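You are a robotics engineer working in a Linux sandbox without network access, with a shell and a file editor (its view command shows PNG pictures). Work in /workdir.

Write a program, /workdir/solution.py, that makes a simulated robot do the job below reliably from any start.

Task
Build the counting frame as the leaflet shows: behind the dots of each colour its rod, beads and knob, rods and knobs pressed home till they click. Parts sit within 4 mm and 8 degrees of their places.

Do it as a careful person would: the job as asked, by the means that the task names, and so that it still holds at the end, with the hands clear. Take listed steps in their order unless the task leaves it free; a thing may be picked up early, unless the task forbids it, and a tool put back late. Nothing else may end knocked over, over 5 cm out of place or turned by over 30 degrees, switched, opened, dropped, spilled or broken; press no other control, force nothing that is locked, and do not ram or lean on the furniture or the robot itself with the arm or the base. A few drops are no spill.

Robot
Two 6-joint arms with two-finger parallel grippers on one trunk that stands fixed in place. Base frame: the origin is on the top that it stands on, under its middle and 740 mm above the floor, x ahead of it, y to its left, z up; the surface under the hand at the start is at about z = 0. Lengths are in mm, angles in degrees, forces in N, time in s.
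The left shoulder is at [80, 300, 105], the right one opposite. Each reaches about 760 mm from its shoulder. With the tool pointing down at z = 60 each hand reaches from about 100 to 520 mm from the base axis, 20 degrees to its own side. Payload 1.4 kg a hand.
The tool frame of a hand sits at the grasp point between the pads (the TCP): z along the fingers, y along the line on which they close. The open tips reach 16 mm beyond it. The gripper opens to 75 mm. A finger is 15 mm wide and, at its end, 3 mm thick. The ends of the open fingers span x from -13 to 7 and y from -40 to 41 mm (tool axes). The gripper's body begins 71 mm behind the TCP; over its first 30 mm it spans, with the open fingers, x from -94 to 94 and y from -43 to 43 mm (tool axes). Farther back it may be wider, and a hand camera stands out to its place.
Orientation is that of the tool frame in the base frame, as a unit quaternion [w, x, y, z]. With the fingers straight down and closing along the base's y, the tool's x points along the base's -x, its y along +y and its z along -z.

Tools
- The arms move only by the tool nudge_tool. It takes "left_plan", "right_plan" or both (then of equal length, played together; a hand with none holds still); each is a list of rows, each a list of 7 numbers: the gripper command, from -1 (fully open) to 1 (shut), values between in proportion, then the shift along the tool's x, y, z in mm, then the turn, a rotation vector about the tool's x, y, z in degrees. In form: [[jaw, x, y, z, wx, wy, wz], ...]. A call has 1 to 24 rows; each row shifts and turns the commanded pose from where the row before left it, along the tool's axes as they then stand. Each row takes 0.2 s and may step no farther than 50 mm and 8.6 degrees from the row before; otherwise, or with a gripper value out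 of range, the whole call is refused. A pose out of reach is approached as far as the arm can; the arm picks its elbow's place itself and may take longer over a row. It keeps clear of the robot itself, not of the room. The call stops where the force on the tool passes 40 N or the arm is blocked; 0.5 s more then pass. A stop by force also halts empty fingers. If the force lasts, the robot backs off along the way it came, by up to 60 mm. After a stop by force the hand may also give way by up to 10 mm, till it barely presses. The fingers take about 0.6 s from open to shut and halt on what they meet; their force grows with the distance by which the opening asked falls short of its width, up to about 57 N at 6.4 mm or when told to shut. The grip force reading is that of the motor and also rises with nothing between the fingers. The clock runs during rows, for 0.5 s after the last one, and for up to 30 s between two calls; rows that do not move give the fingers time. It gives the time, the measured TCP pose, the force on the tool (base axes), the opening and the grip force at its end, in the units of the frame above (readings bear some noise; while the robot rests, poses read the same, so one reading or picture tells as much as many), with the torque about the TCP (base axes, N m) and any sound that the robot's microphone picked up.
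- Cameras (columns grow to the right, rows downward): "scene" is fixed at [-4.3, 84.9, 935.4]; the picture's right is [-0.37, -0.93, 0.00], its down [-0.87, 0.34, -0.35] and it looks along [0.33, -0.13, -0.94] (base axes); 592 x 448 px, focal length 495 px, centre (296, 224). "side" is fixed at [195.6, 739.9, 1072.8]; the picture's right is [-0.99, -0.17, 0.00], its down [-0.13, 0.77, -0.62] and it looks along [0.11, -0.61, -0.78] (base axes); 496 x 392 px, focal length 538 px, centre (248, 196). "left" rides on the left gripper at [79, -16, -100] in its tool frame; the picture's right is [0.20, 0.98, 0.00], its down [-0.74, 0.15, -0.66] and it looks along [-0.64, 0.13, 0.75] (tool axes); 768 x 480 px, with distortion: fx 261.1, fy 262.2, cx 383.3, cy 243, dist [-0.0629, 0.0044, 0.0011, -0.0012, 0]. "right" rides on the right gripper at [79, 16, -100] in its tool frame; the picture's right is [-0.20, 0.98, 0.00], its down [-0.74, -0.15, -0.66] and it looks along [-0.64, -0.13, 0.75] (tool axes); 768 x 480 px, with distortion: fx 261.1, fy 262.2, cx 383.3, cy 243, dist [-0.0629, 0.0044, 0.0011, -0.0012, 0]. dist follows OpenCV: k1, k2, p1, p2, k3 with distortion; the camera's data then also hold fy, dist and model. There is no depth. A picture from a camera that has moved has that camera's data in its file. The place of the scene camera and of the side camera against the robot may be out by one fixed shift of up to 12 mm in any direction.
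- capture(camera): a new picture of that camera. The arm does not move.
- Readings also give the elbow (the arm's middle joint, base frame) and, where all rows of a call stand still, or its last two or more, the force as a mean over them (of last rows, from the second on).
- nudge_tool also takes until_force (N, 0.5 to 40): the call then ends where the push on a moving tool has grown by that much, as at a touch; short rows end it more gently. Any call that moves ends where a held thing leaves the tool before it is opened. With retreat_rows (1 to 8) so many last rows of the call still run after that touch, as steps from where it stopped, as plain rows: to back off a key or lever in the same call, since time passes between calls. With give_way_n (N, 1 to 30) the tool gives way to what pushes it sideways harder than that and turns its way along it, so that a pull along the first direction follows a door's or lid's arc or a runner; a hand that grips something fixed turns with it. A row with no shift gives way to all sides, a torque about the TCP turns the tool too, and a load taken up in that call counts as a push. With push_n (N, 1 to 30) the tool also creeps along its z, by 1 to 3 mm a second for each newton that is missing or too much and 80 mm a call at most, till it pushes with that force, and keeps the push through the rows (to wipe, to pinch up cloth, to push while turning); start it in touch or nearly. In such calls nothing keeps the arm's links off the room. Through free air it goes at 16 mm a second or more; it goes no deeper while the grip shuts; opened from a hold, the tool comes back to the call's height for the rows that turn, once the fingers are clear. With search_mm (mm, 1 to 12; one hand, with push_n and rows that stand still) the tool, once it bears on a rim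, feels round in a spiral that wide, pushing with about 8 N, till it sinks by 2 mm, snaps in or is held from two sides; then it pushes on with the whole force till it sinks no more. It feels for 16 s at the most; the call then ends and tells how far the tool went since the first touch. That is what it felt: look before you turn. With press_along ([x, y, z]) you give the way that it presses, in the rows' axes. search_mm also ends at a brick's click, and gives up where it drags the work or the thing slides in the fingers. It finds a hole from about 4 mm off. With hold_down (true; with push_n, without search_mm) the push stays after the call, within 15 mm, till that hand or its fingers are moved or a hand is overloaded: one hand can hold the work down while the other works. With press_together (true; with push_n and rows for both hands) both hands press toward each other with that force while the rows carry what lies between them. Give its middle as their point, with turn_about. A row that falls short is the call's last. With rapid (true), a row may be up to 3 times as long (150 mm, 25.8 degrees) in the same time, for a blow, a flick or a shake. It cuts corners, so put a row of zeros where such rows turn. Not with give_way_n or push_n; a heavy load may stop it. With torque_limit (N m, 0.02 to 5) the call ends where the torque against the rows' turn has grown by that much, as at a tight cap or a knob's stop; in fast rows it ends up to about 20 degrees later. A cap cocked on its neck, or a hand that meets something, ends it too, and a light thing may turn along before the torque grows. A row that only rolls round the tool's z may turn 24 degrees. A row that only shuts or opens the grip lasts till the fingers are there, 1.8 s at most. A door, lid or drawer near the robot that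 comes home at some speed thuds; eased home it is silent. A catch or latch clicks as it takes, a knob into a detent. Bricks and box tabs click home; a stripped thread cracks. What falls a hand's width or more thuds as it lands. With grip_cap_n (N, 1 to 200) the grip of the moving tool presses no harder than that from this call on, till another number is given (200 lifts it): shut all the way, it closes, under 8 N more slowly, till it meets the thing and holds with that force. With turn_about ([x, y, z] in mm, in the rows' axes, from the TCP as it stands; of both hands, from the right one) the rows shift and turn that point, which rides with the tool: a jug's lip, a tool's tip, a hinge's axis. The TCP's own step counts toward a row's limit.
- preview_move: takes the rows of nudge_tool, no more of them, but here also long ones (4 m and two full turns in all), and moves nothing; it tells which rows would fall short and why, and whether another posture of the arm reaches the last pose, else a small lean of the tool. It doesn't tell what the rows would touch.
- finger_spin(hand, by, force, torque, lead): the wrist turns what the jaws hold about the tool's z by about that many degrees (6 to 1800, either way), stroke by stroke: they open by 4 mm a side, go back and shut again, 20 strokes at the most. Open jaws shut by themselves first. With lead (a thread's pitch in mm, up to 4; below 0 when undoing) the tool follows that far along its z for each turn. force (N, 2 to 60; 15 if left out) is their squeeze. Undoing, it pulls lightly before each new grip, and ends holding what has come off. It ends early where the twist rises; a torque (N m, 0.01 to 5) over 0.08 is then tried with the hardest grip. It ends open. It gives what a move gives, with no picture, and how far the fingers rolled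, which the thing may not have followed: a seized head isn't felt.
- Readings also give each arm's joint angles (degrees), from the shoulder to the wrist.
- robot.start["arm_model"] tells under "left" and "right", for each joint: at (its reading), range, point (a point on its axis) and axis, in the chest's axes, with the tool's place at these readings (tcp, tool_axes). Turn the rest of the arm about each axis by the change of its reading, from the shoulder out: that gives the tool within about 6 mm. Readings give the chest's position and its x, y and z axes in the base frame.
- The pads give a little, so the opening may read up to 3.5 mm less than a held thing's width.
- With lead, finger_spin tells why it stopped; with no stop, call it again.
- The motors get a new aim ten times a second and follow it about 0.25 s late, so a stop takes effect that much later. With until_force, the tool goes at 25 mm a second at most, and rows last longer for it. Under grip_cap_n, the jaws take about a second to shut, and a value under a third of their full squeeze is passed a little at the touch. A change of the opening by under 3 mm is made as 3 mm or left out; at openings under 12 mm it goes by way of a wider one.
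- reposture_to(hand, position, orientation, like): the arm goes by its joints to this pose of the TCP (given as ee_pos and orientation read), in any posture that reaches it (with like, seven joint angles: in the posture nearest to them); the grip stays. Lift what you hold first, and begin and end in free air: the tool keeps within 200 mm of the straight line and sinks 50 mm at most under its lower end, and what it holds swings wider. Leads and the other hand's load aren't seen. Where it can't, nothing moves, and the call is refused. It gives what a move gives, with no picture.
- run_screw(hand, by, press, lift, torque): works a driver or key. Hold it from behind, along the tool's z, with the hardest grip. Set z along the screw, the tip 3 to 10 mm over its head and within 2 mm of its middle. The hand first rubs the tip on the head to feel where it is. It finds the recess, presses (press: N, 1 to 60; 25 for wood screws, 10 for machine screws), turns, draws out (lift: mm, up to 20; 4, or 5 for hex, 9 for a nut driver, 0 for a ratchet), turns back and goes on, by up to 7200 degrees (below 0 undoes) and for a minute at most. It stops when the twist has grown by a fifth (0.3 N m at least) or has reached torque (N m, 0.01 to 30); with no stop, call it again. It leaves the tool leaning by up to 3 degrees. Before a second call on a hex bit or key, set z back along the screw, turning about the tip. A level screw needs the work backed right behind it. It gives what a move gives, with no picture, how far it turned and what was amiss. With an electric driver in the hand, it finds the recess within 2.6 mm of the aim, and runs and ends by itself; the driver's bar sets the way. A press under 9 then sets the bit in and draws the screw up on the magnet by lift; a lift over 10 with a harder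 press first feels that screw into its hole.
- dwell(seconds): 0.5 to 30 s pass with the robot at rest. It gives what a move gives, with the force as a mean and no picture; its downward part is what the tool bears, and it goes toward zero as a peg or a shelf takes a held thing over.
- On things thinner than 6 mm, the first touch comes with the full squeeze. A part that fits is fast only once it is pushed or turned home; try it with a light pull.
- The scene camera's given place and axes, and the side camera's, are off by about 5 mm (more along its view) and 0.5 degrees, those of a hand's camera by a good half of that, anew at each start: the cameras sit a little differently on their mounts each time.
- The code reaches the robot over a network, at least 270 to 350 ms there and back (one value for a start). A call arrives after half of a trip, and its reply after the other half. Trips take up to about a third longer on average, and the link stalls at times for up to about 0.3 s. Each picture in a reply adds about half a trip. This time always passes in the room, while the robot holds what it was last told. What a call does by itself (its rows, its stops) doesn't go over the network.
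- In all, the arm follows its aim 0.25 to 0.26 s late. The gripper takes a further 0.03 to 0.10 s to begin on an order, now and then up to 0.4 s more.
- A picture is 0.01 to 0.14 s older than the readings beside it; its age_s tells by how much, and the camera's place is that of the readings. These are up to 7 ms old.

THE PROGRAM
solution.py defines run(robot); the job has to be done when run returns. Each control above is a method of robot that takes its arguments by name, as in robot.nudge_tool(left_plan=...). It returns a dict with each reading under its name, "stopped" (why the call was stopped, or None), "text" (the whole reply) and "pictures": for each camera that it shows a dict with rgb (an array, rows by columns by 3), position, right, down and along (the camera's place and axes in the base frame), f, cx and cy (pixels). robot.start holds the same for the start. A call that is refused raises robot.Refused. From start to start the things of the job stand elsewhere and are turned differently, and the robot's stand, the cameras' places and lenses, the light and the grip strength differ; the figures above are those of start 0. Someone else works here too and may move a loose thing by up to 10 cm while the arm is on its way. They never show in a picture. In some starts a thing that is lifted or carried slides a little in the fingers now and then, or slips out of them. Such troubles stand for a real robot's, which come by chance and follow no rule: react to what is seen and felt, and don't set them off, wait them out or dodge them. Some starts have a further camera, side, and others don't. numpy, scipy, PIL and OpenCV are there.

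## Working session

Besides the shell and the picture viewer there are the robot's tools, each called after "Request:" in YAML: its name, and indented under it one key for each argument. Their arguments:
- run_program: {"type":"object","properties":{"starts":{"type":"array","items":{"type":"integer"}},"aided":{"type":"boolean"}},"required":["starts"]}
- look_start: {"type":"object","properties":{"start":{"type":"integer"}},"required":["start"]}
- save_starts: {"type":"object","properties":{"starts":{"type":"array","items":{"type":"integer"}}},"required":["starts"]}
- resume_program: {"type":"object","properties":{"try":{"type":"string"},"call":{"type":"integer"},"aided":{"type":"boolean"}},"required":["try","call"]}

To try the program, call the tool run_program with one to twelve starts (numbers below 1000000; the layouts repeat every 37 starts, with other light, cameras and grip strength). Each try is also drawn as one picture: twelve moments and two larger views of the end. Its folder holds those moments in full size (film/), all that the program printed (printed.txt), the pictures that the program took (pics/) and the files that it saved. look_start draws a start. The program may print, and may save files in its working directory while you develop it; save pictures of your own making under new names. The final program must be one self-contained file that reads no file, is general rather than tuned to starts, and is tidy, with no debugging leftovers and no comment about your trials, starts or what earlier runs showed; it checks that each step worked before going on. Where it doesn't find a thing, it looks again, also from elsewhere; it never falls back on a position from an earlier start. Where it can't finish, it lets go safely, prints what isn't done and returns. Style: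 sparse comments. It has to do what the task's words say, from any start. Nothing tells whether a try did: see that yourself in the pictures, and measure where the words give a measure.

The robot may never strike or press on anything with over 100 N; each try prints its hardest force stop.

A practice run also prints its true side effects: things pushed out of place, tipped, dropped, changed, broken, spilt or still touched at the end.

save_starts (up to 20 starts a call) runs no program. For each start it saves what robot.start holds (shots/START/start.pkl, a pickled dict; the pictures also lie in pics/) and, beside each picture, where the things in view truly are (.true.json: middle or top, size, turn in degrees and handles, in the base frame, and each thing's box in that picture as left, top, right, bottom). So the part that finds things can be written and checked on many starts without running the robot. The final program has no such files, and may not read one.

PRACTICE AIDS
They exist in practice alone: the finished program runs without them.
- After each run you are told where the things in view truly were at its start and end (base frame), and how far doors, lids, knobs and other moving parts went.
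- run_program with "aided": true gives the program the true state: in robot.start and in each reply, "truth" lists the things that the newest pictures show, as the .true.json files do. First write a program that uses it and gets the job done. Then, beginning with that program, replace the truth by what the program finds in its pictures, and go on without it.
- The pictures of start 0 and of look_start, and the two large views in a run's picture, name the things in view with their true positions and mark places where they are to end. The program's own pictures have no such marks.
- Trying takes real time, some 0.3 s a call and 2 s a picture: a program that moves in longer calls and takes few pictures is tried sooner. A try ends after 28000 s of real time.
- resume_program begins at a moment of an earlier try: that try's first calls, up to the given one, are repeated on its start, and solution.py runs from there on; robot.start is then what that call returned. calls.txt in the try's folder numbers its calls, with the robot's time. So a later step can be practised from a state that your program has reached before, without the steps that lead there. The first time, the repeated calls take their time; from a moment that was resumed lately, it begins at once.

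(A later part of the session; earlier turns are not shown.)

```bash
cd /workdir && cat p5_job.py
```

```text
# ---------------------------------------------------------------- the job

OPENING = {"rod": 34.0, "bead": 57.0, "knob": 44.0}
RELEASE = {"rod": 30.0, "bead": 53.0, "knob": 40.0}
# A dough bead is held by a set opening, which squeezes it with about 4 N.
CLOSING = {"rod": [0.0], "bead": [45.0, 38.0], "knob": [0.0]}
TILTS, YAWS = np.arange(5.0, 50, 5), np.arange(-180.0, 180, 10)
BEST_TILT = {"rod": (18, 12), "bead": (15, 6), "knob": (10, 12)}
LEAN = {"rod": 7.0, "bead": 0.0, "knob": -9.0}
OVER_RIM = 17.0


def leaflet_steps():
    """Each part at its seat in the board's frame, in the leaflet's order."""
    rods = [Part("rod", c, pose(socket(c) - HOLE_DEPTH * UP)) for c in COLOURS[::-1]]
    beads = [Part("bead", c, pose(socket(c) + (i + 0.5) * BEAD_HEIGHT * UP)) for c in COLOURS for i in range(beads_for(c))]
    knobs = [Part("knob", c, pose(rod_top(c) + (KNOB_RADIUS - PEG_LENGTH) * UP)) for c in COLOURS]
    return rods + beads + knobs


def rod_top(colour):
    return socket(colour) + (rod_length(colour) - HOLE_DEPTH) * UP


def entry(step):
    """Where a part's lower end first meets what takes it, in the board's frame."""
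    return socket(step.colour) if step.kind == "rod" else rod_top(step.colour)


def grip_height(part):
    return {"rod": max(rod_length(part.colour) - 50, 47), "bead": 2.0, "knob": 3.5}[part.kind]


def full_depth(step, held):
    """How far a part is taken down from its entry. A bead is let go where the rod's top comes near the palm."""
    depth = entry(step)[2] - step.tip[2]
    if step.kind != "bead":
        return depth
    return min(depth - 2, 54 / abs(held.T[2, 2]) + grip_height(step) + step.below)


def backed(T, back, up):
    """These tool poses, drawn back toward the camera's side and raised."""
    return shifted(T, back * unit(T[..., :3, 0] * [1, 1, 0]) + up * UP)


def grasp_of(part, R, rise=0.0):
    return pose(apply(part.T, (grip_height(part) + rise) * UP), R)


# via: a spot where the part is set down to be taken anew. rise: how much higher than usual it is gripped.
Grasp = collections.namedtuple("Grasp", "burden arm part R rise via")


class Job:
    def __init__(self, robot):
        robot = Spy(robot)  #DBG
        self.robot = robot
        self.arms = [Arm(robot, side) for side in ("left", "right")]
        self.room, self.steps = Room(self.arms), leaflet_steps()
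        self.cameras = [name for name in robot.start["pictures"] if name not in ("left", "right")]
        self.camera_shift = {name: np.zeros(3) for name in self.cameras}
        self.site, self.sightings, self.failed = None, [], []

    # ------------------------------------------------------------ finding things

    def overview(self, camera):
        view = View(self.robot.capture(camera=camera)["pictures"][camera])
        view.T = shifted(view.T, self.camera_shift[camera])
        LOG(view, camera)  #DBG
        globe = unit(lattice((1, 1), (1, 1), (1, 1)))
        return view.hide([ball[:3] + ball[3] * globe for arm in self.arms for ball in arm.balls(arm.joints)], 0)

    def park(self, arm, swing=0):
        goal = Arm.PARK + [swing, 0, 0, 0, 0, 0]
        if abs(arm.joints - goal).max() > 8:
            self.room.travel(arm, goal)

    def use(self, arm):
        for other in self.arms:
            if other is not arm:
                self.park(other)

    def fold_arms(self):
        for arm in self.arms:
            here = arm.tool
            outward = here[:3, 3] - arm.kin.foot
            arm.glide(pose(here[:3, 3] * [1, 1, 0] - 50 * unit(outward * [1, 1, 0]) + 260 * UP,
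                           attitude(heading(outward), 30)), 20)
            arm.follow([np.r_[arm.joints[0], Arm.PARK[1:]]])
            arm.follow([Arm.PARK])

    def set_board(self, T):
        self.site, self.room.board = T, on_table(T)
        corners = apply(T, lattice((145, 145), (55, 55), (0, 1)))
        self.room.back = max(self.room.back, corners[:, 0].max() + 10)

    def board_outline(self, eye):
        taken = [part.colour for part in self.room.fitted]
        return board_outline(eye, [colour for colour in COLOURS if colour not in taken])

    def find_board(self):
        """By the fixed cameras, with the arms swung aside if need be. Returns the view that showed it."""
        headings = np.arange(0, 360, 2.0) if self.site is None else heading(self.site[:3, 0]) + np.arange(-50, 50, 2.0)
        for swing in (0, 35, 60):
            for arm in self.arms:
                self.park(arm, swing)
            for camera in self.cameras + self.arms * bool(swing):
                view = camera.look() if camera in self.arms else self.overview(camera)
                fit = spot_board(view, self.board_outline, headings)
                if fit:
                    print('  board', swing, camera, fit.found, self.site is not None and twist(inv(self.room.board) @ fit.T))  #DBG
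                    if self.site is None or norm(twist(inv(self.site) @ fit.T) * [1, 1, 0, 0, 0, 2.5]) > 8:
                        self.set_board(on_table(fit.T))
                    return view
        raise Trouble("the board is not to be seen")

    def calibrate(self, low):
        """Look at the board from several postures to learn how far the arms' readings are off."""
        board = self.room.board
        ends = apply(board, [socket("red"), socket("blue")]) if not low else apply(board, [[-50, 0, 36], [50, 0, 36]])
        self.sightings.append([])
        for arm in self.arms[::-1 if low else 1]:
            self.use(arm)
            views = []
            postures = self.room.lookouts(arm, ends, (130, 330) if low else (200, 450), 0.62, low)
            for q in self.room.varied(postures, 5):
                self.room.travel(arm, q)
                views.append(arm.look())
                fit = views[-1].search(self.board_outline, board, [15] * 3 + [5] * 3, views[-1].swung(board, 9, 0.9, 3), 4)
                if fit.share > 0.75:
                    self.sightings[-1].append((arm, arm.read + arm.play, fit))
            print(arm.side, len(postures), len(self.sightings[-1]), end=' ')  #DBG
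            if views and not low:
                arm.find_fingers(views)
        if len(self.sightings[-1]) < 3:
            self.sightings.pop()
            raise Trouble("the hands' cameras do not find the board")
        board = fit_errors(self.arms, self.sightings)
        print('board', twist(inv(self.room.board) @ board)[[0, 1, 5]], 'res', np.array([norm(twist(inv(a.kin.forward(q + a.bend(q)) @ a.lens() @ f.X) @ board)[:3]) for g in self.sightings for a, q, f in g]))  #DBG
        self.set_board(board)

    def overviews(self):
        """Pictures by the fixed cameras, whose places are put right by the board on the first time."""
        views = []
        for arm in self.arms:
            self.park(arm)
        for camera in self.cameras:
            view = self.overview(camera)
            if not self.room.trays and not self.camera_shift[camera].any():
                fit = spot_board(view, self.board_outline)
                if fit and norm(self.room.board[:3, 3] - fit.T[:3, 3]) < 30:
                    self.camera_shift[camera] = self.room.board[:3, 3] - fit.T[:3, 3]
                    view.T = shifted(view.T, self.camera_shift[camera])
                    if camera == self.cameras[0]:
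                        self.room.right = spot_wall(view, self.room.board)
            views.append(view)
        return views

    def survey(self):
        """Find every loose part, by the fixed cameras and by both hands' cameras."""
        room, views, sightings = self.room, [], []
        for _ in range(3):
            fresh = self.overviews()
            for arm, side in zip(self.arms, (1, -1)):
                self.use(arm)
                middle = np.array([330, max(room.board[1, 3] + side * 260, room.right + 130), 30])
                for q in room.varied(room.lookouts(arm, middle + [[-110, 0, 0], [130, 0, 40]], (250, 420), 0.7), 3):
                    room.travel(arm, q)
                    fresh.append(arm.look())
                    LOG(fresh[-1], 'survey')  #DBG
            views += fresh
            sightings += [sighting for view in fresh for sighting in spot_parts(view.without(room.built()))]
            self.take_stock(sightings)
            if len(room.loose) + len(room.fitted) == len(self.steps):
                break
        if len(room.trays) < 2:
            groups = [[p.place for p in room.loose if (p.place[1] - room.board[1, 3]) * side > 0] for side in (1, -1)]
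            fits = [spot_tray(views, np.mean(group, 0)) for group in groups if group]
            room.trays = [on_table(fit.T) for fit in fits if fit]
            print('trays', [fit and (fit.found, round(fit.share, 2), fit.T[:2, 3]) for fit in fits])  #DBG

    def take_stock(self, sightings):
        """Keep the best supported sightings, as many of each sort as the leaflet still needs."""
        room, votes = self.room, {}
        for rating, part in sorted(sightings, key=lambda sighting: -sighting[0]):
            same = next((p for p in votes if p.name == part.name and norm(p.place - part.place) < 20), part)
            votes[same] = votes.get(same, 0) + rating ** 2
        room.loose = []
        for step in self.steps[len(room.fitted):]:
            left = max([room.board[1, 3]] + [part.place[1] for part in room.loose])
            fits = [p for p in votes if p.name == step.name and p.place[1] < room.left
                    and all(norm(p.place - o.place) > 24 for o in room.loose)]
            if fits:
                stray = (lambda p: p.place[1] > left + 50) if step.kind == "knob" else (lambda p: False)
                room.loose.append(max(fits, key=lambda p: votes[p] * (0.2 if stray(p) else 1)))
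        places = np.array([part.place for part in room.loose] + [room.board[:3, 3]])
        room.floor, room.back = 24.0, max(room.back, places[:, 0].max() + 35)
        room.right = min(room.right, places[:, 1].min() - 45)
        if len(room.loose) == len(self.steps):
            room.left = places[:, 1].max() + 85
        racked = [[*part.place[:2], 7, 28] for part in room.loose if part.kind == "rod"]
        room.rack = np.vstack([room.rack] + racked)
        print('stock', len(room.loose), [(p.name, round(float(votes[p]), 1)) for p in room.loose if votes[p] < 1], 'rest', [(p.name, round(float(v), 1)) for p, v in votes.items() if p not in room.loose and v > .3], np.array([room.left, room.right, room.back]))  #DBG

    # ------------------------------------------------------------ choosing grasps

    def pick_burdens(self, arm, part, rise=0.0):
        """For each tilt and yaw of the hand. Yaws at which a grasp has failed at this place count as awkward."""
        grasps = grasp_of(part, attitude(YAWS, TILTS[:, None]), rise).reshape(-1, 4, 4)
        away = backed(grasps, 45, 25) if part.kind == "rod" else backed(grasps, 10, 50)
        runs = np.stack([away, shifted(grasps, 30 * UP), grasps], 1)
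        burdens = self.room.burden(arm, runs, OPENING[part.kind], skip=[part]).reshape(len(TILTS), -1)
        for grasp in self.failed:
            if norm(grasp.part.place - part.place) < 20 and grasp.rise == rise:
                burdens += 30 * (abs(turn(2, YAWS)[:, :, 1] @ grasp.R[:, 1]) > 0.88)
        return burdens

    def placing(self, arm, held, step):
        """The easiest way to fit a held part: burden, yaw of the hand, and how far to go down from the entry."""
        entries = pose(apply(self.room.board, entry(step)), turn(2, YAWS))
        hold = pose(held.below * UP) @ inv(held.T)
        column = [part for part in self.room.fitted if part.colour == step.colour]
        full, lean, ways = full_depth(step, held), LEAN[step.kind], []
        for depth in [full] + [full - less for less in (12, 24, 36) if step.kind == "bead" and full - less > 22]:
            stages = [pose(14 * UP, turn(1, lean)), pose(0 * UP, turn(1, lean)) if lean else pose(-depth / 2 * UP), pose(-depth * UP)]
            runs = entries[:, None] @ np.array(stages) @ hold
            burdens = self.room.burden(arm, runs, RELEASE[step.kind], held, column, 25 * bool(lean)) + (full - depth) / 4
            ways.append((burdens.min(), YAWS[burdens.argmin()], depth))
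            if burdens.min() < 8:
                break
        return min(ways, key=lambda way: way[0])

    def choose(self, step):
        """The easiest grasp for a step."""
        def best(arm, part, onward, via=None, rise=0.0):
            total = self.pick_burdens(arm, part, rise) + onward[:, None]
            i, j = np.unravel_index(total.argmin(), total.shape)
            return Grasp(total[i, j], arm, part, attitude(YAWS[j], TILTS[i]), rise, via)

        holds = [step.at(inv(grasp_of(step.at(np.eye(4)), attitude(0, tilt)))) for tilt in TILTS]
        usual, scope = BEST_TILT[step.kind]
        placing = {arm: np.array([self.placing(arm, held, step)[0] for held in holds]) + ((TILTS - usual) / scope) ** 2
                   for arm in self.arms}
        parts = [part for part in self.room.loose if part.name == step.name]
        options = [best(arm, part, placing[arm]) for arm in self.arms for part in parts]
        if options and step.kind != "rod" and min(option.burden for option in options) > 30:
            onward = {spot: min(best(arm, spot, placing[arm]).burden for arm in self.arms) + 12 for spot in self.room.spots(step)}
            for arm in self.arms:
                costs = {spot: cost + self.pick_burdens(arm, spot).min(1) for spot, cost in onward.items() if cost < 60}
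                for spot in sorted(costs, key=lambda spot: costs[spot].min())[:2]:
                    options += [best(arm, part, costs[spot] + rise, spot, rise) for part in parts for rise in (0.0, OVER_RIM)]
        grasp = min(options, key=lambda option: option.burden, default=None)
        if grasp is None or np.isinf(grasp.burden):
            raise Trouble("no %s is %s" % (step.name, "within reach" if parts else "to be seen"))
        return grasp
```

```bash
cd /workdir && cat p6_work.py
```

```text
    # ------------------------------------------------------------ looking closely

    def sight_part(self, arm, part, reach):
        """Bring a loose part's place up to date by the hand's camera."""
        view = arm.look()
        fit = sight_racked(view, part) if part.kind == "rod" else sight_loose(view, part, reach)
        LOG(view, 'part %s %.2f %.2f' % (part.name, fit.share, fit.shown), (part, fit))  #DBG
        if fit.share < 0.5 or fit.shown < 0.3:
            raise Trouble("the %s is not where it was" % part.name)
        print('  seen', fit.T[:3, 3] - part.place, round(fit.share, 2), round(fit.shown, 2), fit.T[:2, 2] * 57 if part.kind == 'rod' else '')  #DBG
        part.T = fit.T if part.kind == "rod" else pose(fit.T[:3, 3])

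    def sight_held(self, arm, view):
        """Bring the held part's place in the hand up to date; it may have slid or swung since it was taken."""
        held, tool = arm.held, arm.tool
        if not arm.gripping:
            raise Trouble("the %s has left the hand" % held.name)
        if held.kind == "rod":
            foot = -inv(arm.taken)[2, 3] * UP
            outline = functools.partial(rod_outline, held.colour, foot=foot, high=-foot[2] - 18)
            T, G = tool @ arm.taken @ pose(-foot), lattice((16, 1), (16, 0.7))
            guesses = T @ pose(G[:, :1] * UP) @ pose([0, 0, 0], turn(1, G[:, 1]))
            view = view.whole()
            start = guesses[np.argmax(view.match(lambda eye: outline(eye)[2:], guesses, 3) - norm(G, axis=1) / 12)]
            fit = view.fit(outline, T, [0.4, 0.6, 6, 0.7, 6, 0.01], start, (3, 2, 2), 1)
        else:
            foot, T = np.zeros(3), tool @ held.T
            squash = np.array([1, min((arm.width + 2) / (2 * held.radius), 1) if held.kind == "bead" else 1, 1])

            def outline(eye):
                return [(kind, P * squash, N) for kind, P, N in held.outline(eye)]

            start = view.best_of(outline, T @ pose(lattice((8, 1), (0, 1), (8, 1))))
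            fit = view.fit(outline, tool @ arm.taken, [1.5, 1, 1.5, 0.01, 0.01, 0.01], start, (4, 3, 2), 0.15)
        if fit.share > 0.3:
            held.T = inv(tool) @ fit.T @ pose(foot)
        LOG(view, 'held %s %.2f %.2f' % (held.name, fit.share, fit.shown), (held, fit), taken=arm.taken)  #DBG

    def sight_board(self, view, reach):
        view = view.without(self.room.built())
        fit = view.search(self.board_outline, self.site, [4, 4, 3, 0.6, 0.6, 1.5], view.swung(self.site, reach, 0.6), 3)
        if fit.found > 30 and fit.share > 0.6:
            self.set_board(fit.T)
            return True
        print('  board lost', fit.found, fit.seen)  #DBG
        return False

    def sight_entry(self, arm, step, E, reach=2, touching=False):
        """The entry E anew, seen in the same picture as the held part. Its x is the way that the camera looks."""
        view = arm.look()
        if touching:
            LOG(view, 'touch ' + step.name)  #DBG
        else:
            self.sight_held(arm, view)
        view = view.without([arm.load])
        seen = self.sight_board(view, reach)
        top = self.site @ pose(entry(step))
        LOGS[-1]['more'].update(site=self.site, top0=top, E=E)  #DBG
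        if step.kind != "rod":
            def outline(eye):
                shaft = tube_outline(step.colour, eye, np.zeros(3), ROD_RADIUS, -40, -PEG_LENGTH, [])
                return peg_outline(step.colour, eye) + (shaft if step.kind == "bead" else [])

            start = view.best_of(outline, around(top, 6, 1), 2.5)
            peg = view.fit(outline, top, [1.5, 1.5, 1, 0.3, 0.3, 0.01], start, (3, 2, 2), 0.5)
            print('  peg', peg.T[:3, 3] - top[:3, 3], peg.found, peg.seen)  #DBG
            if peg.found >= 10 and peg.share > 0.55:
                top, seen = peg.T, True
        LOGS[-1]['more'].update(top=top)  #DBG
        if not seen and not touching:
            raise Trouble("the board is not where it was")
        return pose(top[:3, 3], align(E[:3, 2], self.site[:3, 2]) @ E[:3, :3])

    def is_seated(self, view, step):
        self.sight_board(view, 3)
        eye, part = view.T[:3, 3], step.at(self.site @ step.T)
        before = [p for p in self.room.built() if p.colour != step.colour and norm((p.place - eye)[:2]) < norm((part.place - eye)[:2])]
        LOG(view, 'seat %s %.2f' % (step.name, view.without(before).painted(part)), (part, part))  #DBG
        print('  painted', step.name, round(float(view.without(before).painted(part)), 2))  #DBG
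        return view.without(before).painted(part) > 0.75

    def unseated(self, arm, steps):
        """Those of these parts that do not show on their seats, from here or from other sides."""
        middle = apply(self.room.board, np.mean([step.place for step in steps], 0))
        for tries in range(4):
            if tries:
                postures = self.room.lookouts(arm, [middle], (150, 330), 0.3, True)
                if not len(postures):
                    break
                self.room.travel(arm, postures[0])
            view = arm.look()
            steps = [step for step in steps if not self.is_seated(view, step)]
            if not steps:
                break
        return steps

    # ------------------------------------------------------------ handling

    def approach(self, arm, goal, standoffs, skip):
        """Travel to the first easy one of these standoffs (back, up) from a pose."""
        runs = np.array([[backed(goal, back * s, up * (0.6 + 0.4 * s)) for s in (0.3, 0.65, 1)] for back, up in standoffs])
        burdens = self.room.burden(arm, runs, arm.opening if arm.held is None else arm.width, arm.held, skip)
        if np.isinf(burdens).all():
            raise Trouble("no room to approach")
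        self.room.travel(arm, arm.kin.inverse(runs[np.argmin(burdens + 3 * np.arange(len(runs))), -1]))

    def reach_for(self, grasp):
        """Bring the open fingers round a loose part, by sight."""
        arm, part = grasp.arm, grasp.part

        def goal():
            return grasp_of(part, grasp.R, grasp.rise)

        arm.opening = OPENING[part.kind]
        self.approach(arm, goal(), [(65, 30), (45, 25)] if part.kind == "rod" else [(25, 70), (10, 50)], [part])
        self.sight_part(arm, part, 16)
        arm.glide(backed(goal(), 28, 8) if part.kind == "rod" else backed(goal(), 4, 28), 10)
        self.sight_part(arm, part, 4)
        if self.room.clearance(arm, arm.kin.inverse(goal()[None]), arm.opening, None, [part], True)[0] < -3:
            raise Trouble("no room for the fingers at the %s" % part.name)
        arm.glide(goal(), free=False)
        for last in (False, False, False, True):
            if part.kind != "rod":
                self.sight_part(arm, part, 2)
            miss = apply(inv(arm.tool), goal()[:3, 3])
            if norm(miss / [2.0, 0.8, 2.0]) < (2 if last else 1):
                return
            if last or norm(miss) > 7:
                arm.glide(shifted(arm.tool, 25 * UP))
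                raise Trouble("something keeps the fingers from the %s" % part.name)
            arm.inch(np.zeros(3), [goal()[:3, 3]])

    def pick(self, grasp):
        arm, part = grasp.arm, grasp.part
        self.use(arm)
        self.failed.append(grasp)
        self.reach_for(grasp)
        before = inv(arm.tool) @ part.T
        for opening in CLOSING[part.kind]:
            arm.grip(opening)
        say(arm, 'shut %s' % before[:3, 3])  #DBG
        if not arm.gripping or arm.width > 2 * part.radius + 4:
            arm.grip(OPENING[part.kind])
            raise Trouble("the fingers missed the %s" % part.name)
        axis = unit(before[:3, 2] * [1, 0, 1])
        origin = apply(before, grip_height(part) * UP) * [1, 0, 1] - grip_height(part) * axis
        arm.held = part.at(pose(origin, np.c_[np.cross([0, 1, 0], axis), [0, 1, 0], axis]))
        arm.taken = arm.held.T
        self.room.loose.remove(part)
        arm.glide(shifted(arm.tool, 32 * part.T[:3, 2]), 5)
        self.sight_held(arm, arm.look())
        self.failed.pop()
        print('  held', arm.held.place - origin, angle(axis, arm.held.T[:3, 2]))  #DBG

    def let_go(self, arm):
        kind, arm.held = arm.held.kind, None
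        arm.grip(RELEASE[kind])

    def set_down(self, arm, spots):
        """Stand the held part on the easiest of these spots."""
        poses = np.array([pose(spot.place, turn(2, YAWS)) for spot in spots]).reshape(-1, 4, 4) @ inv(arm.held.T)
        burdens = self.room.burden(arm, np.stack([backed(poses, 10, 50), poses], 1), RELEASE[arm.held.kind], arm.held)
        if np.isinf(burdens).all():
            raise Trouble("no free spot for the %s" % arm.held.name)
        goal = poses[burdens.argmin()]
        self.approach(arm, goal, [(10, 50)], [])
        arm.glide(shifted(goal, -UP), 4, False)
        self.let_go(arm)
        self.room.loose.append(spots[burdens.argmin() // len(YAWS)])
        arm.glide(backed(goal, 10, 50))

    def hover(self, arm, step, E, offset):
        """Bring the held part to this offset from its entry E, which is sighted anew and returned."""
        for rise in (6, 0):
            arm.glide(arm.carrying(E @ pose(offset + rise * UP, turn(1, LEAN[step.kind]))))
            E = self.sight_entry(arm, step, E)
            print('  hover', apply(inv(E), arm.load.tip) - offset - rise * UP)  #DBG
        return E

    def thread(self, arm, step, E, depth):
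        E = self.hover(arm, step, E, 6 * UP)
        arm.inch(arm.held.tip, apply(E, [4 * UP, -8 * UP]))
        miss = apply(inv(self.sight_entry(arm, step, E, 3)), arm.load.tip)
        print('  thread', miss)  #DBG
        if miss[2] > -4 or norm(miss[:2]) > 5.5:
            raise Trouble("the %s does not go on its rod" % step.name)
        arm.glide(arm.carrying(E @ pose(-depth * UP)), 3, False)
        say(arm, '  down %s' % (apply(inv(E), arm.load.tip) + depth * UP))  #DBG
        LOG(arm.look(), 'down')  #DBG

    def slide_in(self, arm, step, E):
        """Touch down leaning, short of the opening, slide on till the edge drops in, and straighten up.

        Returns the entry as the part has found it."""
        def missed(reach):
            entry_now = self.sight_entry(arm, step, E, reach, True)
            return entry_now, apply(inv(entry_now), arm.load.tip)

        bias = np.zeros(3)
        for _ in range(8):
            start = bias + [-3.5, 0, 0]
            E = self.hover(arm, step, E, start + 6 * UP)
            arm.inch(arm.held.tip, apply(E, [start + 3 * UP, start - 2 * UP]))
            E, miss = missed(2)
            # One picture tells least along the line of sight; the height of a touch makes up for that.
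            sight = E[:3, :3].T @ (arm.load.tip - apply(arm.tool, arm.lens()[:3, 3]))
            if miss[2] > bias[2]:
                bias = sight * miss[2] / sight[2]
            miss -= bias
            print('  touch', miss, 'level', bias[2], 'F', arm.reply[arm.side + '_force'])  #DBG
            if miss[0] < 3 and abs(miss[1]) < 3.2:
                way = E[:3, :3] @ unit(np.array([max(-miss[0], 2.5), -miss[1], 0]))
                arm.inch(arm.held.tip, arm.load.tip + [-1.5 * UP, (7 - miss[0]) * way - 3.5 * UP])
                print('  slid', missed(2)[1] - bias, 'F', arm.reply[arm.side + '_force'])  #DBG
                arm.glide(arm.carrying(pose(arm.load.tip + way - 8 * UP, E[:3, :3])), 2, False)
                E, miss = missed(3)
                print('  END', step.kind, miss, 'F', arm.reply[arm.side + '_force'], 'IN' if arm.clicked or miss[2] < max(bias[2], 0) - 5 and norm(miss[:2]) < 9 else '--')  #DBG
                if arm.clicked or miss[2] < max(bias[2], 0) - 5 and norm(miss[:2]) < 9:
                    return E @ pose(miss * [1, 1, 0] + max(bias[2], 0) * UP)
                bias = sight * miss[2] / sight[2]
                miss -= bias
            bias *= min(1, 6 / max(norm(bias), 1))
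            arm.glide(shifted(arm.tool, (7 - miss[2]) * UP), 3)
        raise Trouble("the %s does not find its way in" % step.name)

    def press(self, arm, seat):
        """Raise the push step by step, swaying a little against jamming, till the part clicks."""
        def aims(swings):
            return arm.as_read(arm.kin.inverse(arm.carrying(seat @ pose([0, 0, 0], rotation(swings)))))

        with contextlib.suppress(Trouble):
            arm.glide(arm.carrying(seat), 2, False)
            push, last = arm.lead_for(arm.joints, -seat[:3, 2], arm.held.tip), 0
            for force, sway in ((8, 0), (14, 0), (20, 0), (20, 1.2), (26, 1), (26, 2), (33, 1), (33, 2)):
                if not arm.clicked:
                    s = np.linspace(0, 1, 24 if sway else 8)
                    swings = sway * np.sin(np.pi * s[:, None]) * np.c_[np.cos(15 * s), np.sin(15 * s), 0 * s]
                    arm.send(aims(swings) + np.interp(s, [-0.1, 0.6], [last, force])[:, None] * push)
                    last = force
                    say(arm, '  press %d %.1f' % (force, sway))  #DBG
            arm.send(np.linspace(arm.aim, aims(np.zeros(3)), 8))

    def press_home(self, arm, step, E, depth):
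        for extra in (0, 4, 8):
            self.press(arm, E @ pose(-(depth + extra) * UP))
            if arm.clicked:
                return print('  home', apply(inv(E), arm.load.tip) + depth * UP)  #DBG
                return
            miss = apply(inv(self.sight_entry(arm, step, E, 3, True)), arm.load.tip)
            if not arm.gripping or miss[2] > -4 or norm(miss[:2]) > 9:
                raise Trouble("the %s is not in its place" % step.name)
        self.let_go(arm)
        raise Trouble("the %s does not click" % step.name)

    def fit(self, arm, step):
        burden, yaw, depth = self.placing(arm, arm.held, step)
        if np.isinf(burden):
            raise Trouble("no room to fit the %s" % step.name)
        column = [part for part in self.room.fitted if part.colour == step.colour]
        E = pose(apply(self.room.board, entry(step)), turn(2, yaw))
        self.approach(arm, arm.carrying(E @ pose([0, 0, 0], turn(1, LEAN[step.kind]))),
                      [(55, 30), (30, 26), (0, 24), (0, 16)], column)
        E, arm.clicked = self.sight_entry(arm, step, E, 5), False
        print('  fit burden %.0f yaw %.0f' % (burden, yaw), arm.joints)  #DBG
        try:
            if step.kind == "bead":
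                self.thread(arm, step, E, depth)
            else:
                self.press_home(arm, step, self.slide_in(arm, step, E), depth)
        except Trouble:
            if not arm.clicked:
                if arm.held and arm.gripping:
                    arm.glide(shifted(arm.tool, max(E[2, 3] + 14 - arm.load.tip[2], 1) * UP), 3)
                raise
        self.let_go(arm)
        self.room.fitted.append(step)
        if step.kind == "bead" and self.unseated(arm, [step]):
            self.room.fitted.pop()
            raise Trouble("the %s is not on its rod" % step.name)

    # ------------------------------------------------------------ the whole job

    def do(self, step):
        for _ in range(3):
            for arm in self.arms:
                if arm.held:
                    return self.fit(arm, step)
            grasp = self.choose(step)
            print('==', step.name, grasp.arm.side, 'burden %.0f tilt %.0f' % (grasp.burden, angle(grasp.R[:, 2], -UP)), 'via %s %s' % (grasp.via.place, grasp.rise) if grasp.via else '', CALLS[-1][0], grasp.part.place)  #DBG
            self.pick(grasp)
            if grasp.via:
                self.set_down(grasp.arm, [grasp.via])
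        raise Trouble("the %s cannot be brought to the board" % step.name)

    def empty_hands(self, kinds):
        for arm in self.arms:
            if arm.held and not arm.gripping:
                self.let_go(arm)
            elif arm.held and arm.held.kind in kinds:
                self.set_down(arm, self.room.spots(arm.held))

    def recover(self):
        """Put down what may sit badly in the hand, and find everything anew."""
        self.empty_hands(("bead", "knob"))
        self.find_board()
        if not any(arm.held for arm in self.arms):
            self.survey()

    def build(self):
        self.fold_arms()
        view = self.find_board()
        self.room.right = spot_wall(view, self.room.board)
        self.calibrate(False)
        self.survey()
        self.calibrate(True)
        troubles = []
        while len(self.room.fitted) < len(self.steps):
            step = self.steps[len(self.room.fitted)]
            try:
                if troubles and troubles[-1] is step:
                    self.recover()
                self.do(step)
            except Trouble as trouble:
                print("TROUBLE", trouble, CALLS[-1][0], len(LOGS))
                troubles.append(step)
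                if troubles.count(step) > 3 or len(troubles) > 8:
                    raise
        for arm in self.arms:
            self.park(arm)


def run(robot):
    try:  #DBG
        Job(robot).build()
    except Trouble as trouble:  #DBG
        print('Not done', trouble)  #DBG
    finally:  #DBG
        pickle.dump(LOGS, open('log.pkl', 'wb'))  #DBG
        pickle.dump(CALLS, open('calls.pkl', 'wb'))  #DBG
```

```bash
cd /workdir && ls runs | tail -30; cat t20.py; cat t16.py; grep -h "!!" runs/02[4-7]*/debug.txt | sed 's/^ *!! [0-9.]* //' | sed 's/[0-9.-]\+/N/g' | sort | uniq -c | sort -rn | head -20; grep -h TROUBLE runs/02[4-7]*/debug.txt | cut -c1-200
```

```text
020_start0
021_start0
021_start1
021_start2
022_start0
022_start1
022_start3
023_start1
023_start2
023_start3
023_start4
023_start5
023_start6
023_start7
023_start8
024_start0
025_start1
025_start13
025_start18
025_start2
025_start29
025_start3
025_start34
025_start5
025_start7
025_start8
026_start2
027_start2
028_start2
029_start34
from dbg import *
np.set_printoptions(precision=2,suppress=True,linewidth=200)
C=pickle.load(open('runs/025_start29/calls.pkl','rb'));prev=None
for c in C:
    if 405<c[0]<460: print(c[0],'lag',c[10]-c[8],'dq',c[8]-prev[8],'dsent',(c[10]-prev[10])[:3],c[5])
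    prev=c
K=Job(Mock(0)).arms[1].kin
for d in sorted(glob.glob('runs/02[35]_start*/calls.pkl')):
    C=pickle.load(open(d,'rb'));R=[];last={}
    for c in C:
        p=last.get(c[1]);last[c[1]]=c
        if p is None or c[10] is None or c[7] or c[1]!='right' or c[2]==0: continue
        R.append(np.r_[c[10]-c[8],c[8]-p[8],K.loads(c[8])])
    R=np.array(R);o=[]
    for j in (1,2):
        m=(abs(R[:,6+j])>1)&(abs(R[:,j])<4);w=np.sign(R[m,6+j]);l=abs(R[m,12+j])
        A=np.c_[w,w*(l-l.mean()),np.ones(len(w)),l-l.mean()];x=np.linalg.lstsq(A,R[m,j],rcond=None)[0];o+=[x,round(l.mean(),1),round(np.median(abs(A@x-R[m,j])),2)]
    print(d[5:16],*o)
import pickle,sys,numpy as np,glob
run,s,t0,t1=int(sys.argv[1]),int(sys.argv[2]),float(sys.argv[3]),float(sys.argv[4])
for c in pickle.load(open(f'runs/{run:03d}_start{s}/calls.pkl','rb')):
    if t0<=c[0]<=t1: print(c[0],c[1],'cmd',c[2],'w',c[3],'g',c[4],'F',c[5],'p',c[6],[x[:70] for x in c[7]])
     38 ['heard: snap']
     12 ['stopped in row N (left hand): the held thing left the tool; the commanded pose is now the measured one']
      6 ['stopped in row N (right hand): the held thing left the tool; the commanded pose is now the measured one']
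      2 ['heard: thud']
      2 ["right hand out of reach, approached as far as the arm can: row N (row N: the arm would meet the robot's body; short by N mm and N degrees)", 'heard: snap']
      1 ['stopped in row N (right hand): the arm was blocked; the commanded pose is now the measured one']
TROUBLE the left arm was stopped: stopped in row 3 (left hand): the held thing left the tool; the commanded pose is now the measured one 978.9 97
TROUBLE the left arm was stopped: stopped in row 2 (left hand): the held thing left the tool; the commanded pose is now the measured one 1252.2 125
TROUBLE the right arm was stopped: stopped in row 2 (right hand): the held thing left the tool; the commanded pose is now the measured one 1519.2 153
TROUBLE the left arm was stopped: stopped in row 2 (left hand): the held thing left the tool; the commanded pose is now the measured one 1791.9 182
TROUBLE the left arm was stopped: stopped in row 2 (left hand): the held thing left the tool; the commanded pose is now the measured one 712.9 54
TROUBLE no red bead is to be seen 931.3 79
TROUBLE the left arm was stopped: stopped in row 2 (left hand): the held thing left the tool; the commanded pose is now the measured one 796.4 68
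TROUBLE no red bead is to be seen 1024.4 93
TROUBLE no red bead is to be seen 1237.0 118
TROUBLE no red bead is to be seen 1466.9 143
TROUBLE the left arm was stopped: stopped in row 2 (left hand): the held thing left the tool; the commanded pose is now the measured one 707.4 56
TROUBLE no red bead is to be seen 916.5 81
TROUBLE no red bead is to be seen 1135.6 106
TROUBLE no red bead is to be seen 1362.3 131
TROUBLE the blue rod is not in its place 481.0 30
TROUBLE the left arm was stopped: stopped in row 2 (left hand): the held thing left the tool; the commanded pose is now the measured one 818.1 70
TROUBLE no red bead is to be seen 1025.0 95
TROUBLE no red bead is to be seen 1226.7 120
TROUBLE no red bead is to be seen 1458.0 145
TROUBLE the left arm was stopped: stopped in row 4 (left hand): the held thing left the tool; the commanded pose is now the measured one 895.0 93
TROUBLE the right arm was stopped: stopped in row 3 (right hand): the held thing left the tool; the commanded pose is now the measured one 730.8 58
TROUBLE the right arm was stopped: stopped in row 14 (right hand): the held thing left the tool; the commanded pose is now the measured one 740.0 58
TROUBLE the right arm was stopped: stopped in row 5 (right hand): the held thing left the tool; the commanded pose is now the measured one 809.0 67
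TROUBLE the right arm was stopped: stopped in row 3 (right hand): the held thing left the tool; the commanded pose is now the measured one 816.6 67
TROUBLE the right arm was stopped: stopped in row 2 (right hand): the held thing left the tool; the commanded pose is now the measured one 652.2 51
TROUBLE no red bead is to be seen 883.0 76
TROUBLE no red bead is to be seen 1093.6 101
TROUBLE no red bead is to be seen 1323.6 126
TROUBLE the blue rod is not where it was 339.1 10
TROUBLE the left arm was stopped: stopped in row 4 (left hand): the held thing left the tool; the commanded pose is now the measured one 775.0 63
TROUBLE the left arm was stopped: stopped in row 2 (left hand): the held thing left the tool; the commanded pose is now the measured one 879.0 77
TROUBLE the left arm was stopped: stopped in row 5 (left hand): the held thing left the tool; the commanded pose is now the measured one 999.3 88
TROUBLE the left arm was stopped: stopped in row 2 (left hand): the held thing left the tool; the commanded pose is now the measured one 1017.7 91
```

```bash
cd /workdir && cat solution.py | head -80; ls bak bak/b24; free -m
```

```text
def run(robot):
    side = 'left' if robot.start['left_ee_pos'][2] < 60 else 'right'
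    def go(ws, **k):
        r = robot.nudge_tool(**{side + '_plan': [[max(-1, min(1, 1 - w / 37.5)), 0, 0, 0, 0, 0, 0] for w in ws]}, **k)
        go.w, go.g = r[side + '_grip_width'], r[side + '_grasp_force']
        return '%.1f/%.1f%s' % (go.w, go.g, '*' if r['stopped'] else '')
    for cap in (1.5, 2, 2.5, 3):
        out = []
        for i in range(10):
            out.append(go([0] * 8, grip_cap_n=cap))
            go([55 + i % 4] * 5)
        print('cap', cap, *out)
bak:
b24
p1_geom.py
p2_vision.py
p3_arm.py
p4_room.py
p5_job.py
p6_work.py
solution_023.py

bak/b24:
p1_geom.py
p2_vision.py
p3_arm.py
p4_room.py
p5_job.py
p6_work.py
xd.py
               total        used        free      shared  buff/cache   available
Mem:            3984         359        3125          13         729        3625
Swap:              0           0           0
```

```bash
cd /workdir && grep -n "cap" bak/b24/*.py bak/solution_023.py | head -20; sed -n '/def send/,/def reset_aim/p;/def grip(/,/def look/p' bak/b24/p3_arm.py; cat runs/029_start34/debug.txt runs/029_start34/printed.txt 2>/dev/null | head -20; cat runs/028_start2/printed.txt | head; python3 t20.py 2>&1 | tail -22
```

```text
bak/b24/p3_arm.py:189:        view = View(self.robot.capture(camera=self.side)["pictures"][self.side])
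bak/b24/p5_job.py:64:        view = View(self.robot.capture(camera=camera)["pictures"][camera])
bak/b24/p6_work.py:106:        arm.grip(0, 8, grip_cap_n=SQUEEZE[part.kind])
bak/solution_023.py:823:        view = View(self.robot.capture(camera=self.side)["pictures"][self.side])
bak/solution_023.py:1057:        view = View(self.robot.capture(camera=camera)["pictures"][camera])
bak/solution_023.py:1315:        arm.grip(0, 8, grip_cap_n=SQUEEZE[part.kind])
    def send(self, aims, **options):
        """Play these joint aims, one a row."""
        if not (self.kin.room(aims) > -9).all():
            raise Trouble("the %s arm cannot reach there" % self.side)
        jaw = float(np.clip(1 - self.opening / 37.5, -1, 1))
        for i in range(0, len(aims), 24):
            T = self.kin.forward(np.vstack([self.aim, aims[i:i + 24]]))
            steps = inv(T[:-1]) @ T[1:]
            rows = np.c_[np.full(len(steps), jaw), steps[:, :3, 3], rotvec(steps[:, :3, :3])]
            self.sent = aims[i:i + 24][-1].copy()  #DBG
            try:
                self.take_readings(self.robot.nudge_tool(**{self.side + "_plan": rows.tolist()}, **options))
            except self.robot.Refused as refusal:
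                self.reset_aim()
                raise Trouble("a move was refused: %s" % refusal)
            self.aim = aims[i:i + 24][-1].copy()
            if self.reply["stopped"]:
                self.aim = self.read.copy()
                raise Trouble("the %s arm was stopped: %s" % (self.side, self.reply["stopped"]))

    def reset_aim(self):
    def grip(self, opening, rows=4, **options):
        self.opening = opening
        self.send(np.tile(self.aim, (rows, 1)), **options)

    def look(self):
cap 1.5 41.3/3.3 42.9/3.2 43.4/2.5 41.9/2.8 42.8/2.6 43.4/3.4 41.2/3.7 42.0/4.3 42.4/3.7 42.9/3.5
cap 2 43.4/2.2 43.1/3.7 43.4/2.5 42.9/2.8 42.8/3.4 42.3/3.5 42.0/3.8 38.2/2.0 42.6/2.3 37.6/2.8
cap 2.5 40.2/1.5 36.9/3.5 37.4/3.0 38.4/5.6 42.2/2.1 39.5/2.0 40.9/1.2 40.0/18.4 38.4/2.1 38.7/1.9
cap 3 38.9/2.4 40.5/2.3 37.2/3.3 42.6/2.4 38.9/2.2 36.8/5.8 37.1/3.1 40.4/1.7 36.8/6.0 41.4/2.5
cap 1.5 41.6/1.4 41.9/1.9 43.2/0.9 44.2/1.3 42.6/1.5 41.9/1.6 43.2/1.1 41.6/1.3 41.9/1.7 42.2/1.4
cap 2 43.6/1.0 42.9/1.0 38.9/3.4 38.3/2.9 40.9/2.4 40.3/1.8 38.0/3.3 38.9/2.8 38.3/2.9 40.9/1.5
cap 2.5 40.3/1.0 36.0/6.4 38.3/3.0 42.6/1.9 43.6/1.9 40.9/3.1 41.6/2.5 40.9/1.8 42.2/1.6 42.9/2.1
cap 3 37.3/3.9 40.3/2.1 35.3/5.5 40.9/2.6 40.6/2.3 40.6/1.9 37.6/3.8 38.0/2.8 37.0/3.8 37.3/3.5
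435.0 lag [ 0.24 -0.73  0.28 -0.44 -0.3  -0.31] dq [ 0.11 -2.25  6.69 -4.65 -0.11  0.08] dsent [ 0.08 -3.86  7.98] [4.6, 4.8, 3.6]
438.2 lag [ 0.13  0.94 -0.32  0.05 -0.27 -0.25] dq [ 0.07 -0.23 -0.1  -0.48 -0.01 -0.06] dsent [-0.03  1.44 -0.7 ] [-0.8, 0.3, 0.1]
441.1 lag [ 0.08  0.32  0.65 -0.36 -0.15 -0.18] dq [ 0.06  1.62 -2.52  0.41 -0.13 -0.07] dsent [ 0.    1.   -1.55] [-3.0, -5.9, -3.5]
447.3 lag [ 0.24 -1.    1.16 -0.8  -0.06 -0.24] dq [-0.16 -3.92  7.67 -5.62  0.4   0.06] dsent [ 0.   -5.23  8.19] [8.2, 9.4, 4.3]
452.9 lag [-0.11 -0.86  0.87 -0.63 -0.34 -0.3 ] dq [-0.23 -4.53  8.78 -6.5   0.39  0.07] dsent [-0.59 -4.39  8.49] [5.1, 5.7, 2.8]
456.1 lag [-0.18 -0.76  1.02 -0.81 -0.19 -0.22] dq [ 0.01 -2.26  4.01 -3.01 -0.09 -0.08] dsent [-0.06 -2.15  4.16] [3.8, 4.8, 3.7]
459.4 lag [ 0.38  0.25  1.24 -1.16 -0.92 -0.43] dq [ 0.36 -1.22  2.25 -1.92  0.01 -0.03] dsent [ 0.92 -0.21  2.46] [4.2, 3.1, 6.7]
023_start1/ [ 0.45  0.08 -0.14  0.01] 4.0 0.2 [ 0.42  0.25  0.01 -0.05] 4.6 0.27
023_start2/ [ 0.4   0.09 -0.13 -0.  ] 4.2 0.25 [ 0.22 -0.09  0.08  0.29] 4.7 0.41
023_start3/ [ 0.39  0.08 -0.04 -0.03] 3.9 0.24 [ 0.41  0.31 -0.03  0.06] 4.7 0.24
023_start4/ [ 0.6   0.05 -0.05  0.  ] 5.3 0.15 [ 0.48  0.14 -0.01 -0.05] 4.8 0.21
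023_start5/ [ 0.55  0.08 -0.01 -0.02] 4.4 0.19 [0.49 0.05 0.   0.01] 4.9 0.24
023_start6/ [ 0.54  0.08 -0.07 -0.01] 5.2 0.15 [ 0.46 -0.08 -0.01 -0.25] 4.8 0.23
023_start7/ [ 0.37  0.08 -0.02 -0.01] 3.3 0.18 [ 0.52  0.24 -0.13  0.16] 4.7 0.23
023_start8/ [ 0.41  0.06 -0.02  0.01] 4.0 0.11 [ 0.47  0.21 -0.05 -0.02] 4.7 0.16
025_start1/ [ 0.31  0.08 -0.06 -0.01] 3.8 0.22 [ 0.41  0.12 -0.02  0.18] 4.6 0.24
025_start18 [ 0.39  0.11 -0.08 -0.02] 3.3 0.19 [ 0.45  0.18 -0.1   0.16] 4.6 0.24
025_start2/ [ 0.33  0.06 -0.04  0.  ] 3.6 0.17 [ 0.45 -0.04 -0.03  0.06] 4.6 0.18
025_start29 [ 0.39  0.07 -0.12  0.02] 3.8 0.16 [ 0.47  0.19  0.   -0.03] 4.6 0.23
025_start34 [ 0.36  0.1  -0.11 -0.04] 3.3 0.18 [ 0.46  0.23 -0.05  0.21] 4.6 0.18
025_start5/ [ 0.39  0.08 -0.12 -0.04] 3.7 0.2 [0.39 0.33 0.03 0.32] 4.6 0.29
025_start8/ [ 0.43  0.08 -0.1  -0.01] 4.1 0.14 [ 0.39  0.21 -0.09  0.19] 4.7 0.23
```

```bash
cd /workdir && for r in 026_start2 027_start2; do echo $r; cat runs/$r/printed.txt | cut -c1-400 | head -24; done; grep -n "SQUEEZE" bak/b24/*.py bak/solution_023.py; ls runs/028_start2
```

```text
026_start2
direct38 37.0/5.8* 2  37.0/5.9 | 36.3/7.1* 1  36.3/7.3 | 37.3/5.2* 2  37.3/5.0 | 37.0/5.7* 2  37.0/5.6 |
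direct37 35.6/6.6* 2  35.6/7.3 | 35.6/7.2* 1  35.6/7.6 | 35.0/8.1* 3  36.3/6.3 | 36.3/5.1* 2  36.3/5.7 |
ramp 37.3/0.8* 7  37.6/1.4 | 35.3/1.9 35.3/2.1 | 37.0/2.1 37.0/2.3 | 35.3/1.8 35.3/1.5 |
ramp2 35.3/2.0 35.3/1.9 | 35.3/1.5 35.3/1.6 | 35.3/1.4 35.3/1.8 | 35.3/1.7 35.3/1.8 |
cap 38.3/0.2 38.3/0.0 | 37.0/1.4 37.0/1.7 | 35.6/1.9 35.6/1.2 | 35.3/2.5 35.3/1.9 |
027_start2
steps 47.9/0.1 44.9/0.0 41.2/1.0* 36.6/6.8 36.6/6.0
steps 47.5/0.1 44.6/0.1 39.6/2.8* 36.0/7.9* 38.3/1.3
steps 48.5/0.0 44.6/0.0 41.2/0.1 36.3/1.1 36.3/1.9
two 47.5/0.0 41.2/0.1 36.6/1.5 36.6/1.8
two 46.5/0.0 41.6/0.0 38.0/1.6* 38.0/0.8
two 46.9/0.1 40.9/0.0 36.6/1.4 36.6/1.4
cap 3 32.7/5.6 32.7/5.7 32.7/5.9 32.7/5.5 32.7/5.7 32.7/5.9 32.7/5.6 32.7/5.6 freeze 32.7/6.3 32.7/5.5
cap 3 34.6/3.5 34.6/3.5 34.6/3.1 34.6/3.6 34.6/3.4 34.6/3.5 34.6/3.3 34.6/3.7 freeze 34.6/3.1 34.6/3.0
cap 3.5 32.3/7.0 32.3/6.9 32.3/7.6 32.3/7.1 32.3/7.1 32.3/6.7 32.3/7.2 32.3/6.9 freeze 32.3/7.0 32.3/7.5
cap 3.5 33.3/4.4 33.3/4.7 33.3/4.9 33.3/4.6 33.3/4.4 33.3/4.3 33.3/4.6 33.3/4.3 freeze 33.3/4.4 33.3/4.6
cap 4 32.7/6.3 32.7/5.6 32.7/6.2 32.7/5.8 32.7/6.1 32.7/5.8 32.7/6.0 32.7/6.0 freeze 32.7/5.6 32.7/6.2
cap 4 37.0/3.0 37.0/2.7 37.0/3.2 36.6/2.0 36.6/1.7 36.6/2.7 36.6/2.5 36.6/1.5 freeze 36.3/0.9 36.3/1.5
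steps 48.2/0.0 44.2/0.0 41.2/0.0 38.3/0.0 38.3/0.0
bak/b24/p5_job.py:7:SQUEEZE = {"rod": 200, "bead": 5, "knob": 200}
bak/b24/p6_work.py:106:        arm.grip(0, 8, grip_cap_n=SQUEEZE[part.kind])
bak/solution_023.py:1000:SQUEEZE = {"rod": 200, "bead": 5, "knob": 200}
bak/solution_023.py:1315:        arm.grip(0, 8, grip_cap_n=SQUEEZE[part.kind])
calls.txt
film
film.png
pics
printed.txt
solution.py
```

```bash
cd /workdir && for d in runs/025_start* runs/023_start*; do echo -n "$d: "; grep -E "^==|END|touch" $d/debug.txt 2>/dev/null | awk '/^==/{printf " | %s", substr($3,1,1)} /touch/{printf " t"} /END/{printf "%s", ($NF=="IN"?"+":"-")} END{print ""}'; done; grep -E "^==|touch|slid|END|press|home|fit burden|TROUBLE" runs/025_start29/debug.txt | head -50 | cut -c1-150
```

```text
runs/025_start1:  | r t+ | r t- t+ | r t+ | r t+ | b | b | b | b | b | b | b
runs/025_start13:  | r t+ | r t+ | r t- t+ | r t+ | b
runs/025_start18:  | r t- t- t t- t+ | r t+ | r t+ | r t+ | b
runs/025_start2:  | r t t+ | r t+ | r t- t+ | r t+ | b
runs/025_start29:  | r t t+ t t+ | r t+ | r t+ | r t+ | b
runs/025_start3:  | r t t- t t t- t- t t+ | r t+ | r t- t+ | r t+ | b | b
runs/025_start34:  | r t+ | r t+ | r t+ | r t+ | b | b
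runs/025_start5:  | r t+ | r t+ | r t+ | r t+ | b
runs/025_start7:  | r | r t+ | r t+ | r t+ | r t+ | b | b
runs/025_start8:  | r t+ | r t- t+ | r t+ | r t+ | b | b
runs/023_start1:  | r t+ | r t+ | r t+ | r t+ | b | b | b | b | b | b | b | b | b | b | k t t t- t+ | k t- t t- t+ | k | k t+
runs/023_start2:  | r t+ | r t+ | r t t+ | r t- t+ | b | b | b
runs/023_start3:  | r t+ | r t+ | r t+ | r t+ | b | b | b | b | b | b | b | b | b | b | b | k t+ | k t t+ | k | k | k
runs/023_start4:  | r t+ | r t+ | r t+ | r t+ | b | b | b | b | b | b | b | b | b | b | k t+ | k t- t t+ | k t+ | k t- t t+
runs/023_start5:  | r t+ | r t+ | r t+ | r t+ | b | b | b | b | b | b | b | b | b
runs/023_start6:  | r t+ | r t+ | r t+ | r t+ | b | b | b | b | b | b | b | b | b | b | k t- t t- t t- t t- t t- t t- t t- t t- t t- t t- t t- t- t+ | k t+ | k t+ | k t- t t- t t+
runs/023_start7:  | r t+ | r | r t+ | r t+ | r t- t- t t- t+ | b | b | b | b | b | b | b | b | b | b | k t+ | k t t+ | k | k | k
runs/023_start8:  | r t t t t t+ | r t+ | r t+ | r t+ | b | b | b | b | b | b | b | b | b | b | k t- t t+ | k
== blue rod right burden 2 tilt 35  370.3 [ 458.3 -279.5    9. ]
  fit burden 8 yaw 50 [50.8 27.8 56.3 70.  -0.5 -0.9]
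  touch [ 4.5 -0.5  0. ] level 4.282145133131252 F [-0.2, 2.1, 2.0]
  touch [ 1.7 -0.3 -0. ] level 6.781959768025367 F [-0.8, 0.3, 0.1]
  slid [ 9.5 -0.1  0. ] F [-3.0, -5.9, -3.5]
  END rod [ 6.3  3.1 -0.3] F [3.8, 4.8, 3.7] IN
  press 8 0.0 p [371.5  81.1 155.1] F [-0.3, -1.0, 10.4] w 10.6 g 59.4
  press 14 0.0 p [369.6  79.8 152.6] F [-1.8, -3.0, 16.4] w 10.6 g 58.8
  press 20 0.0 p [367.8  79.6 144.6] F [-1.4, -2.3, 21.0] w 10.6 g 59.0
  press 20 1.2 p [368.3  79.2 145.5] F [0.1, 0.2, 23.2] w 10.6 g 59.2
TROUBLE the blue rod is not in its place 481.0 30
  fit burden 0 yaw 50 [50.6 25.2 60.9 65.6 -0.4 -0.9]
  touch [ 5.1 -2.2  0. ] level 4.633337316334227 F [1.1, 0.8, 2.1]
  touch [ 2.3 -0.7  0. ] level 7.0303670493916215 F [-3.5, -4.0, -1.6]
  slid [ 6.1 -0.6 -1.8] F [-4.4, -6.4, -3.4]
  END rod [ 3.7  2.4 -2.7] F [4.2, 4.4, 2.9] IN
  press 8 0.0 p [369.6  78.  154.7] F [-1.8, -3.3, 8.2] w 10.8 g 59.0
  press 14 0.0 p [368.   77.1 152.7] F [-0.8, -0.6, 16.2] w 10.8 g 59.0
  press 20 0.0 p [366.3  75.7 147.2] F [1.5, 1.3, 23.9] w 10.8 g 59.5
  press 20 1.2 p [367.1  76.6 146.1] F [-0.4, 0.4, 23.2] w 10.8 g 58.3
  press 26 1.0 p [367.7  79.5 141.6] F [-1.3, -1.9, 26.1] w 10.7 g 58.8
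  press 26 2.0 p [360.3  69.  113.3] F [3.4, 3.7, 22.4] w 10.8 g 58.7
  home [-19.7  -0.3 -27.4]
== green rod right burden 6 tilt 40  567.8 [ 457.5 -376.1    9. ]
  fit burden 0 yaw 40 [44.8  9.9 90.  50.  -2.2 -4.5]
  touch [-2.5 -0.7  0. ] level 0.1354736929675724 F [-4.1, -3.3, -2.6]
  slid [ 3.  -0.5 -3.4] F [-3.4, -3.4, -2.3]
  END rod [  2.4  -0.1 -11.5] F [3.9, 3.7, 0.9] IN
  press 8 0.0 p [381.4   8.1 109. ] F [0.9, 0.5, 10.8] w 10.6 g 58.7
  press 14 0.0 p [377.6   5.1 101.2] F [-2.3, -0.7, 15.6] w 10.6 g 59.1
  home [-4.   0.2 -2.1]
== yellow rod right burden 1 tilt 15  643.6 [ 459.1 -232.     9. ]
  fit burden 1 yaw 10 [ 37.3  23.7  76.8  73.9  -3.2 -27.4]
  touch [-1.4  0.6  0. ] level 1.0574259977414755 F [-3.3, -1.4, -1.0]
  slid [-0.   0.9 -0.1] F [-7.8, -3.7, -0.8]
  END rod [ -2.3   0.2 -10.6] F [4.2, 2.7, 1.9] IN
  press 8 0.0 p [386.8 -63.1  71.9] F [-2.5, -1.1, 8.2] w 10.7 g 59.0
  press 14 0.0 p [386.1 -63.   69.8] F [-1.5, -1.2, 14.8] w 10.7 g 59.0
  home [ 0.   0.3 -0.6]
== red rod right burden 0 tilt 20  709.9 [ 458.1 -327.6    9. ]
  fit burden 0 yaw 30 [26.5 11.5 93.9 62.9 -0.2  3.5]
  touch [ 0.4 -0.3  0. ] level 3.3370306691989953 F [-5.6, -2.7, 1.0]
  slid [ 0.7 -0.3  0.3] F [-4.1, -3.6, 2.5]
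  END rod [-4.7  2.1 -4.5] F [4.4, 3.1, 1.5] IN
  press 8 0.0 p [ 395.5 -132.4   67.3] F [0.7, 1.1, 9.9] w 10.6 g 58.7
  press 14 0.0 p [ 395.5 -132.    63. ] F [1.4, 0.3, 15.7] w 10.6 g 59.7
  home [ 1.1  1.2 -0.4]
== red bead left burden 20 tilt 30  785.5 [408.1 292.4  22. ]
TROUBLE the left arm was stopped: stopped in row 2 (left hand): the held thing left the tool; the commanded pose is now the measured one 818.1 70
TROUBLE no red bead is to be seen 1025.0 95
```

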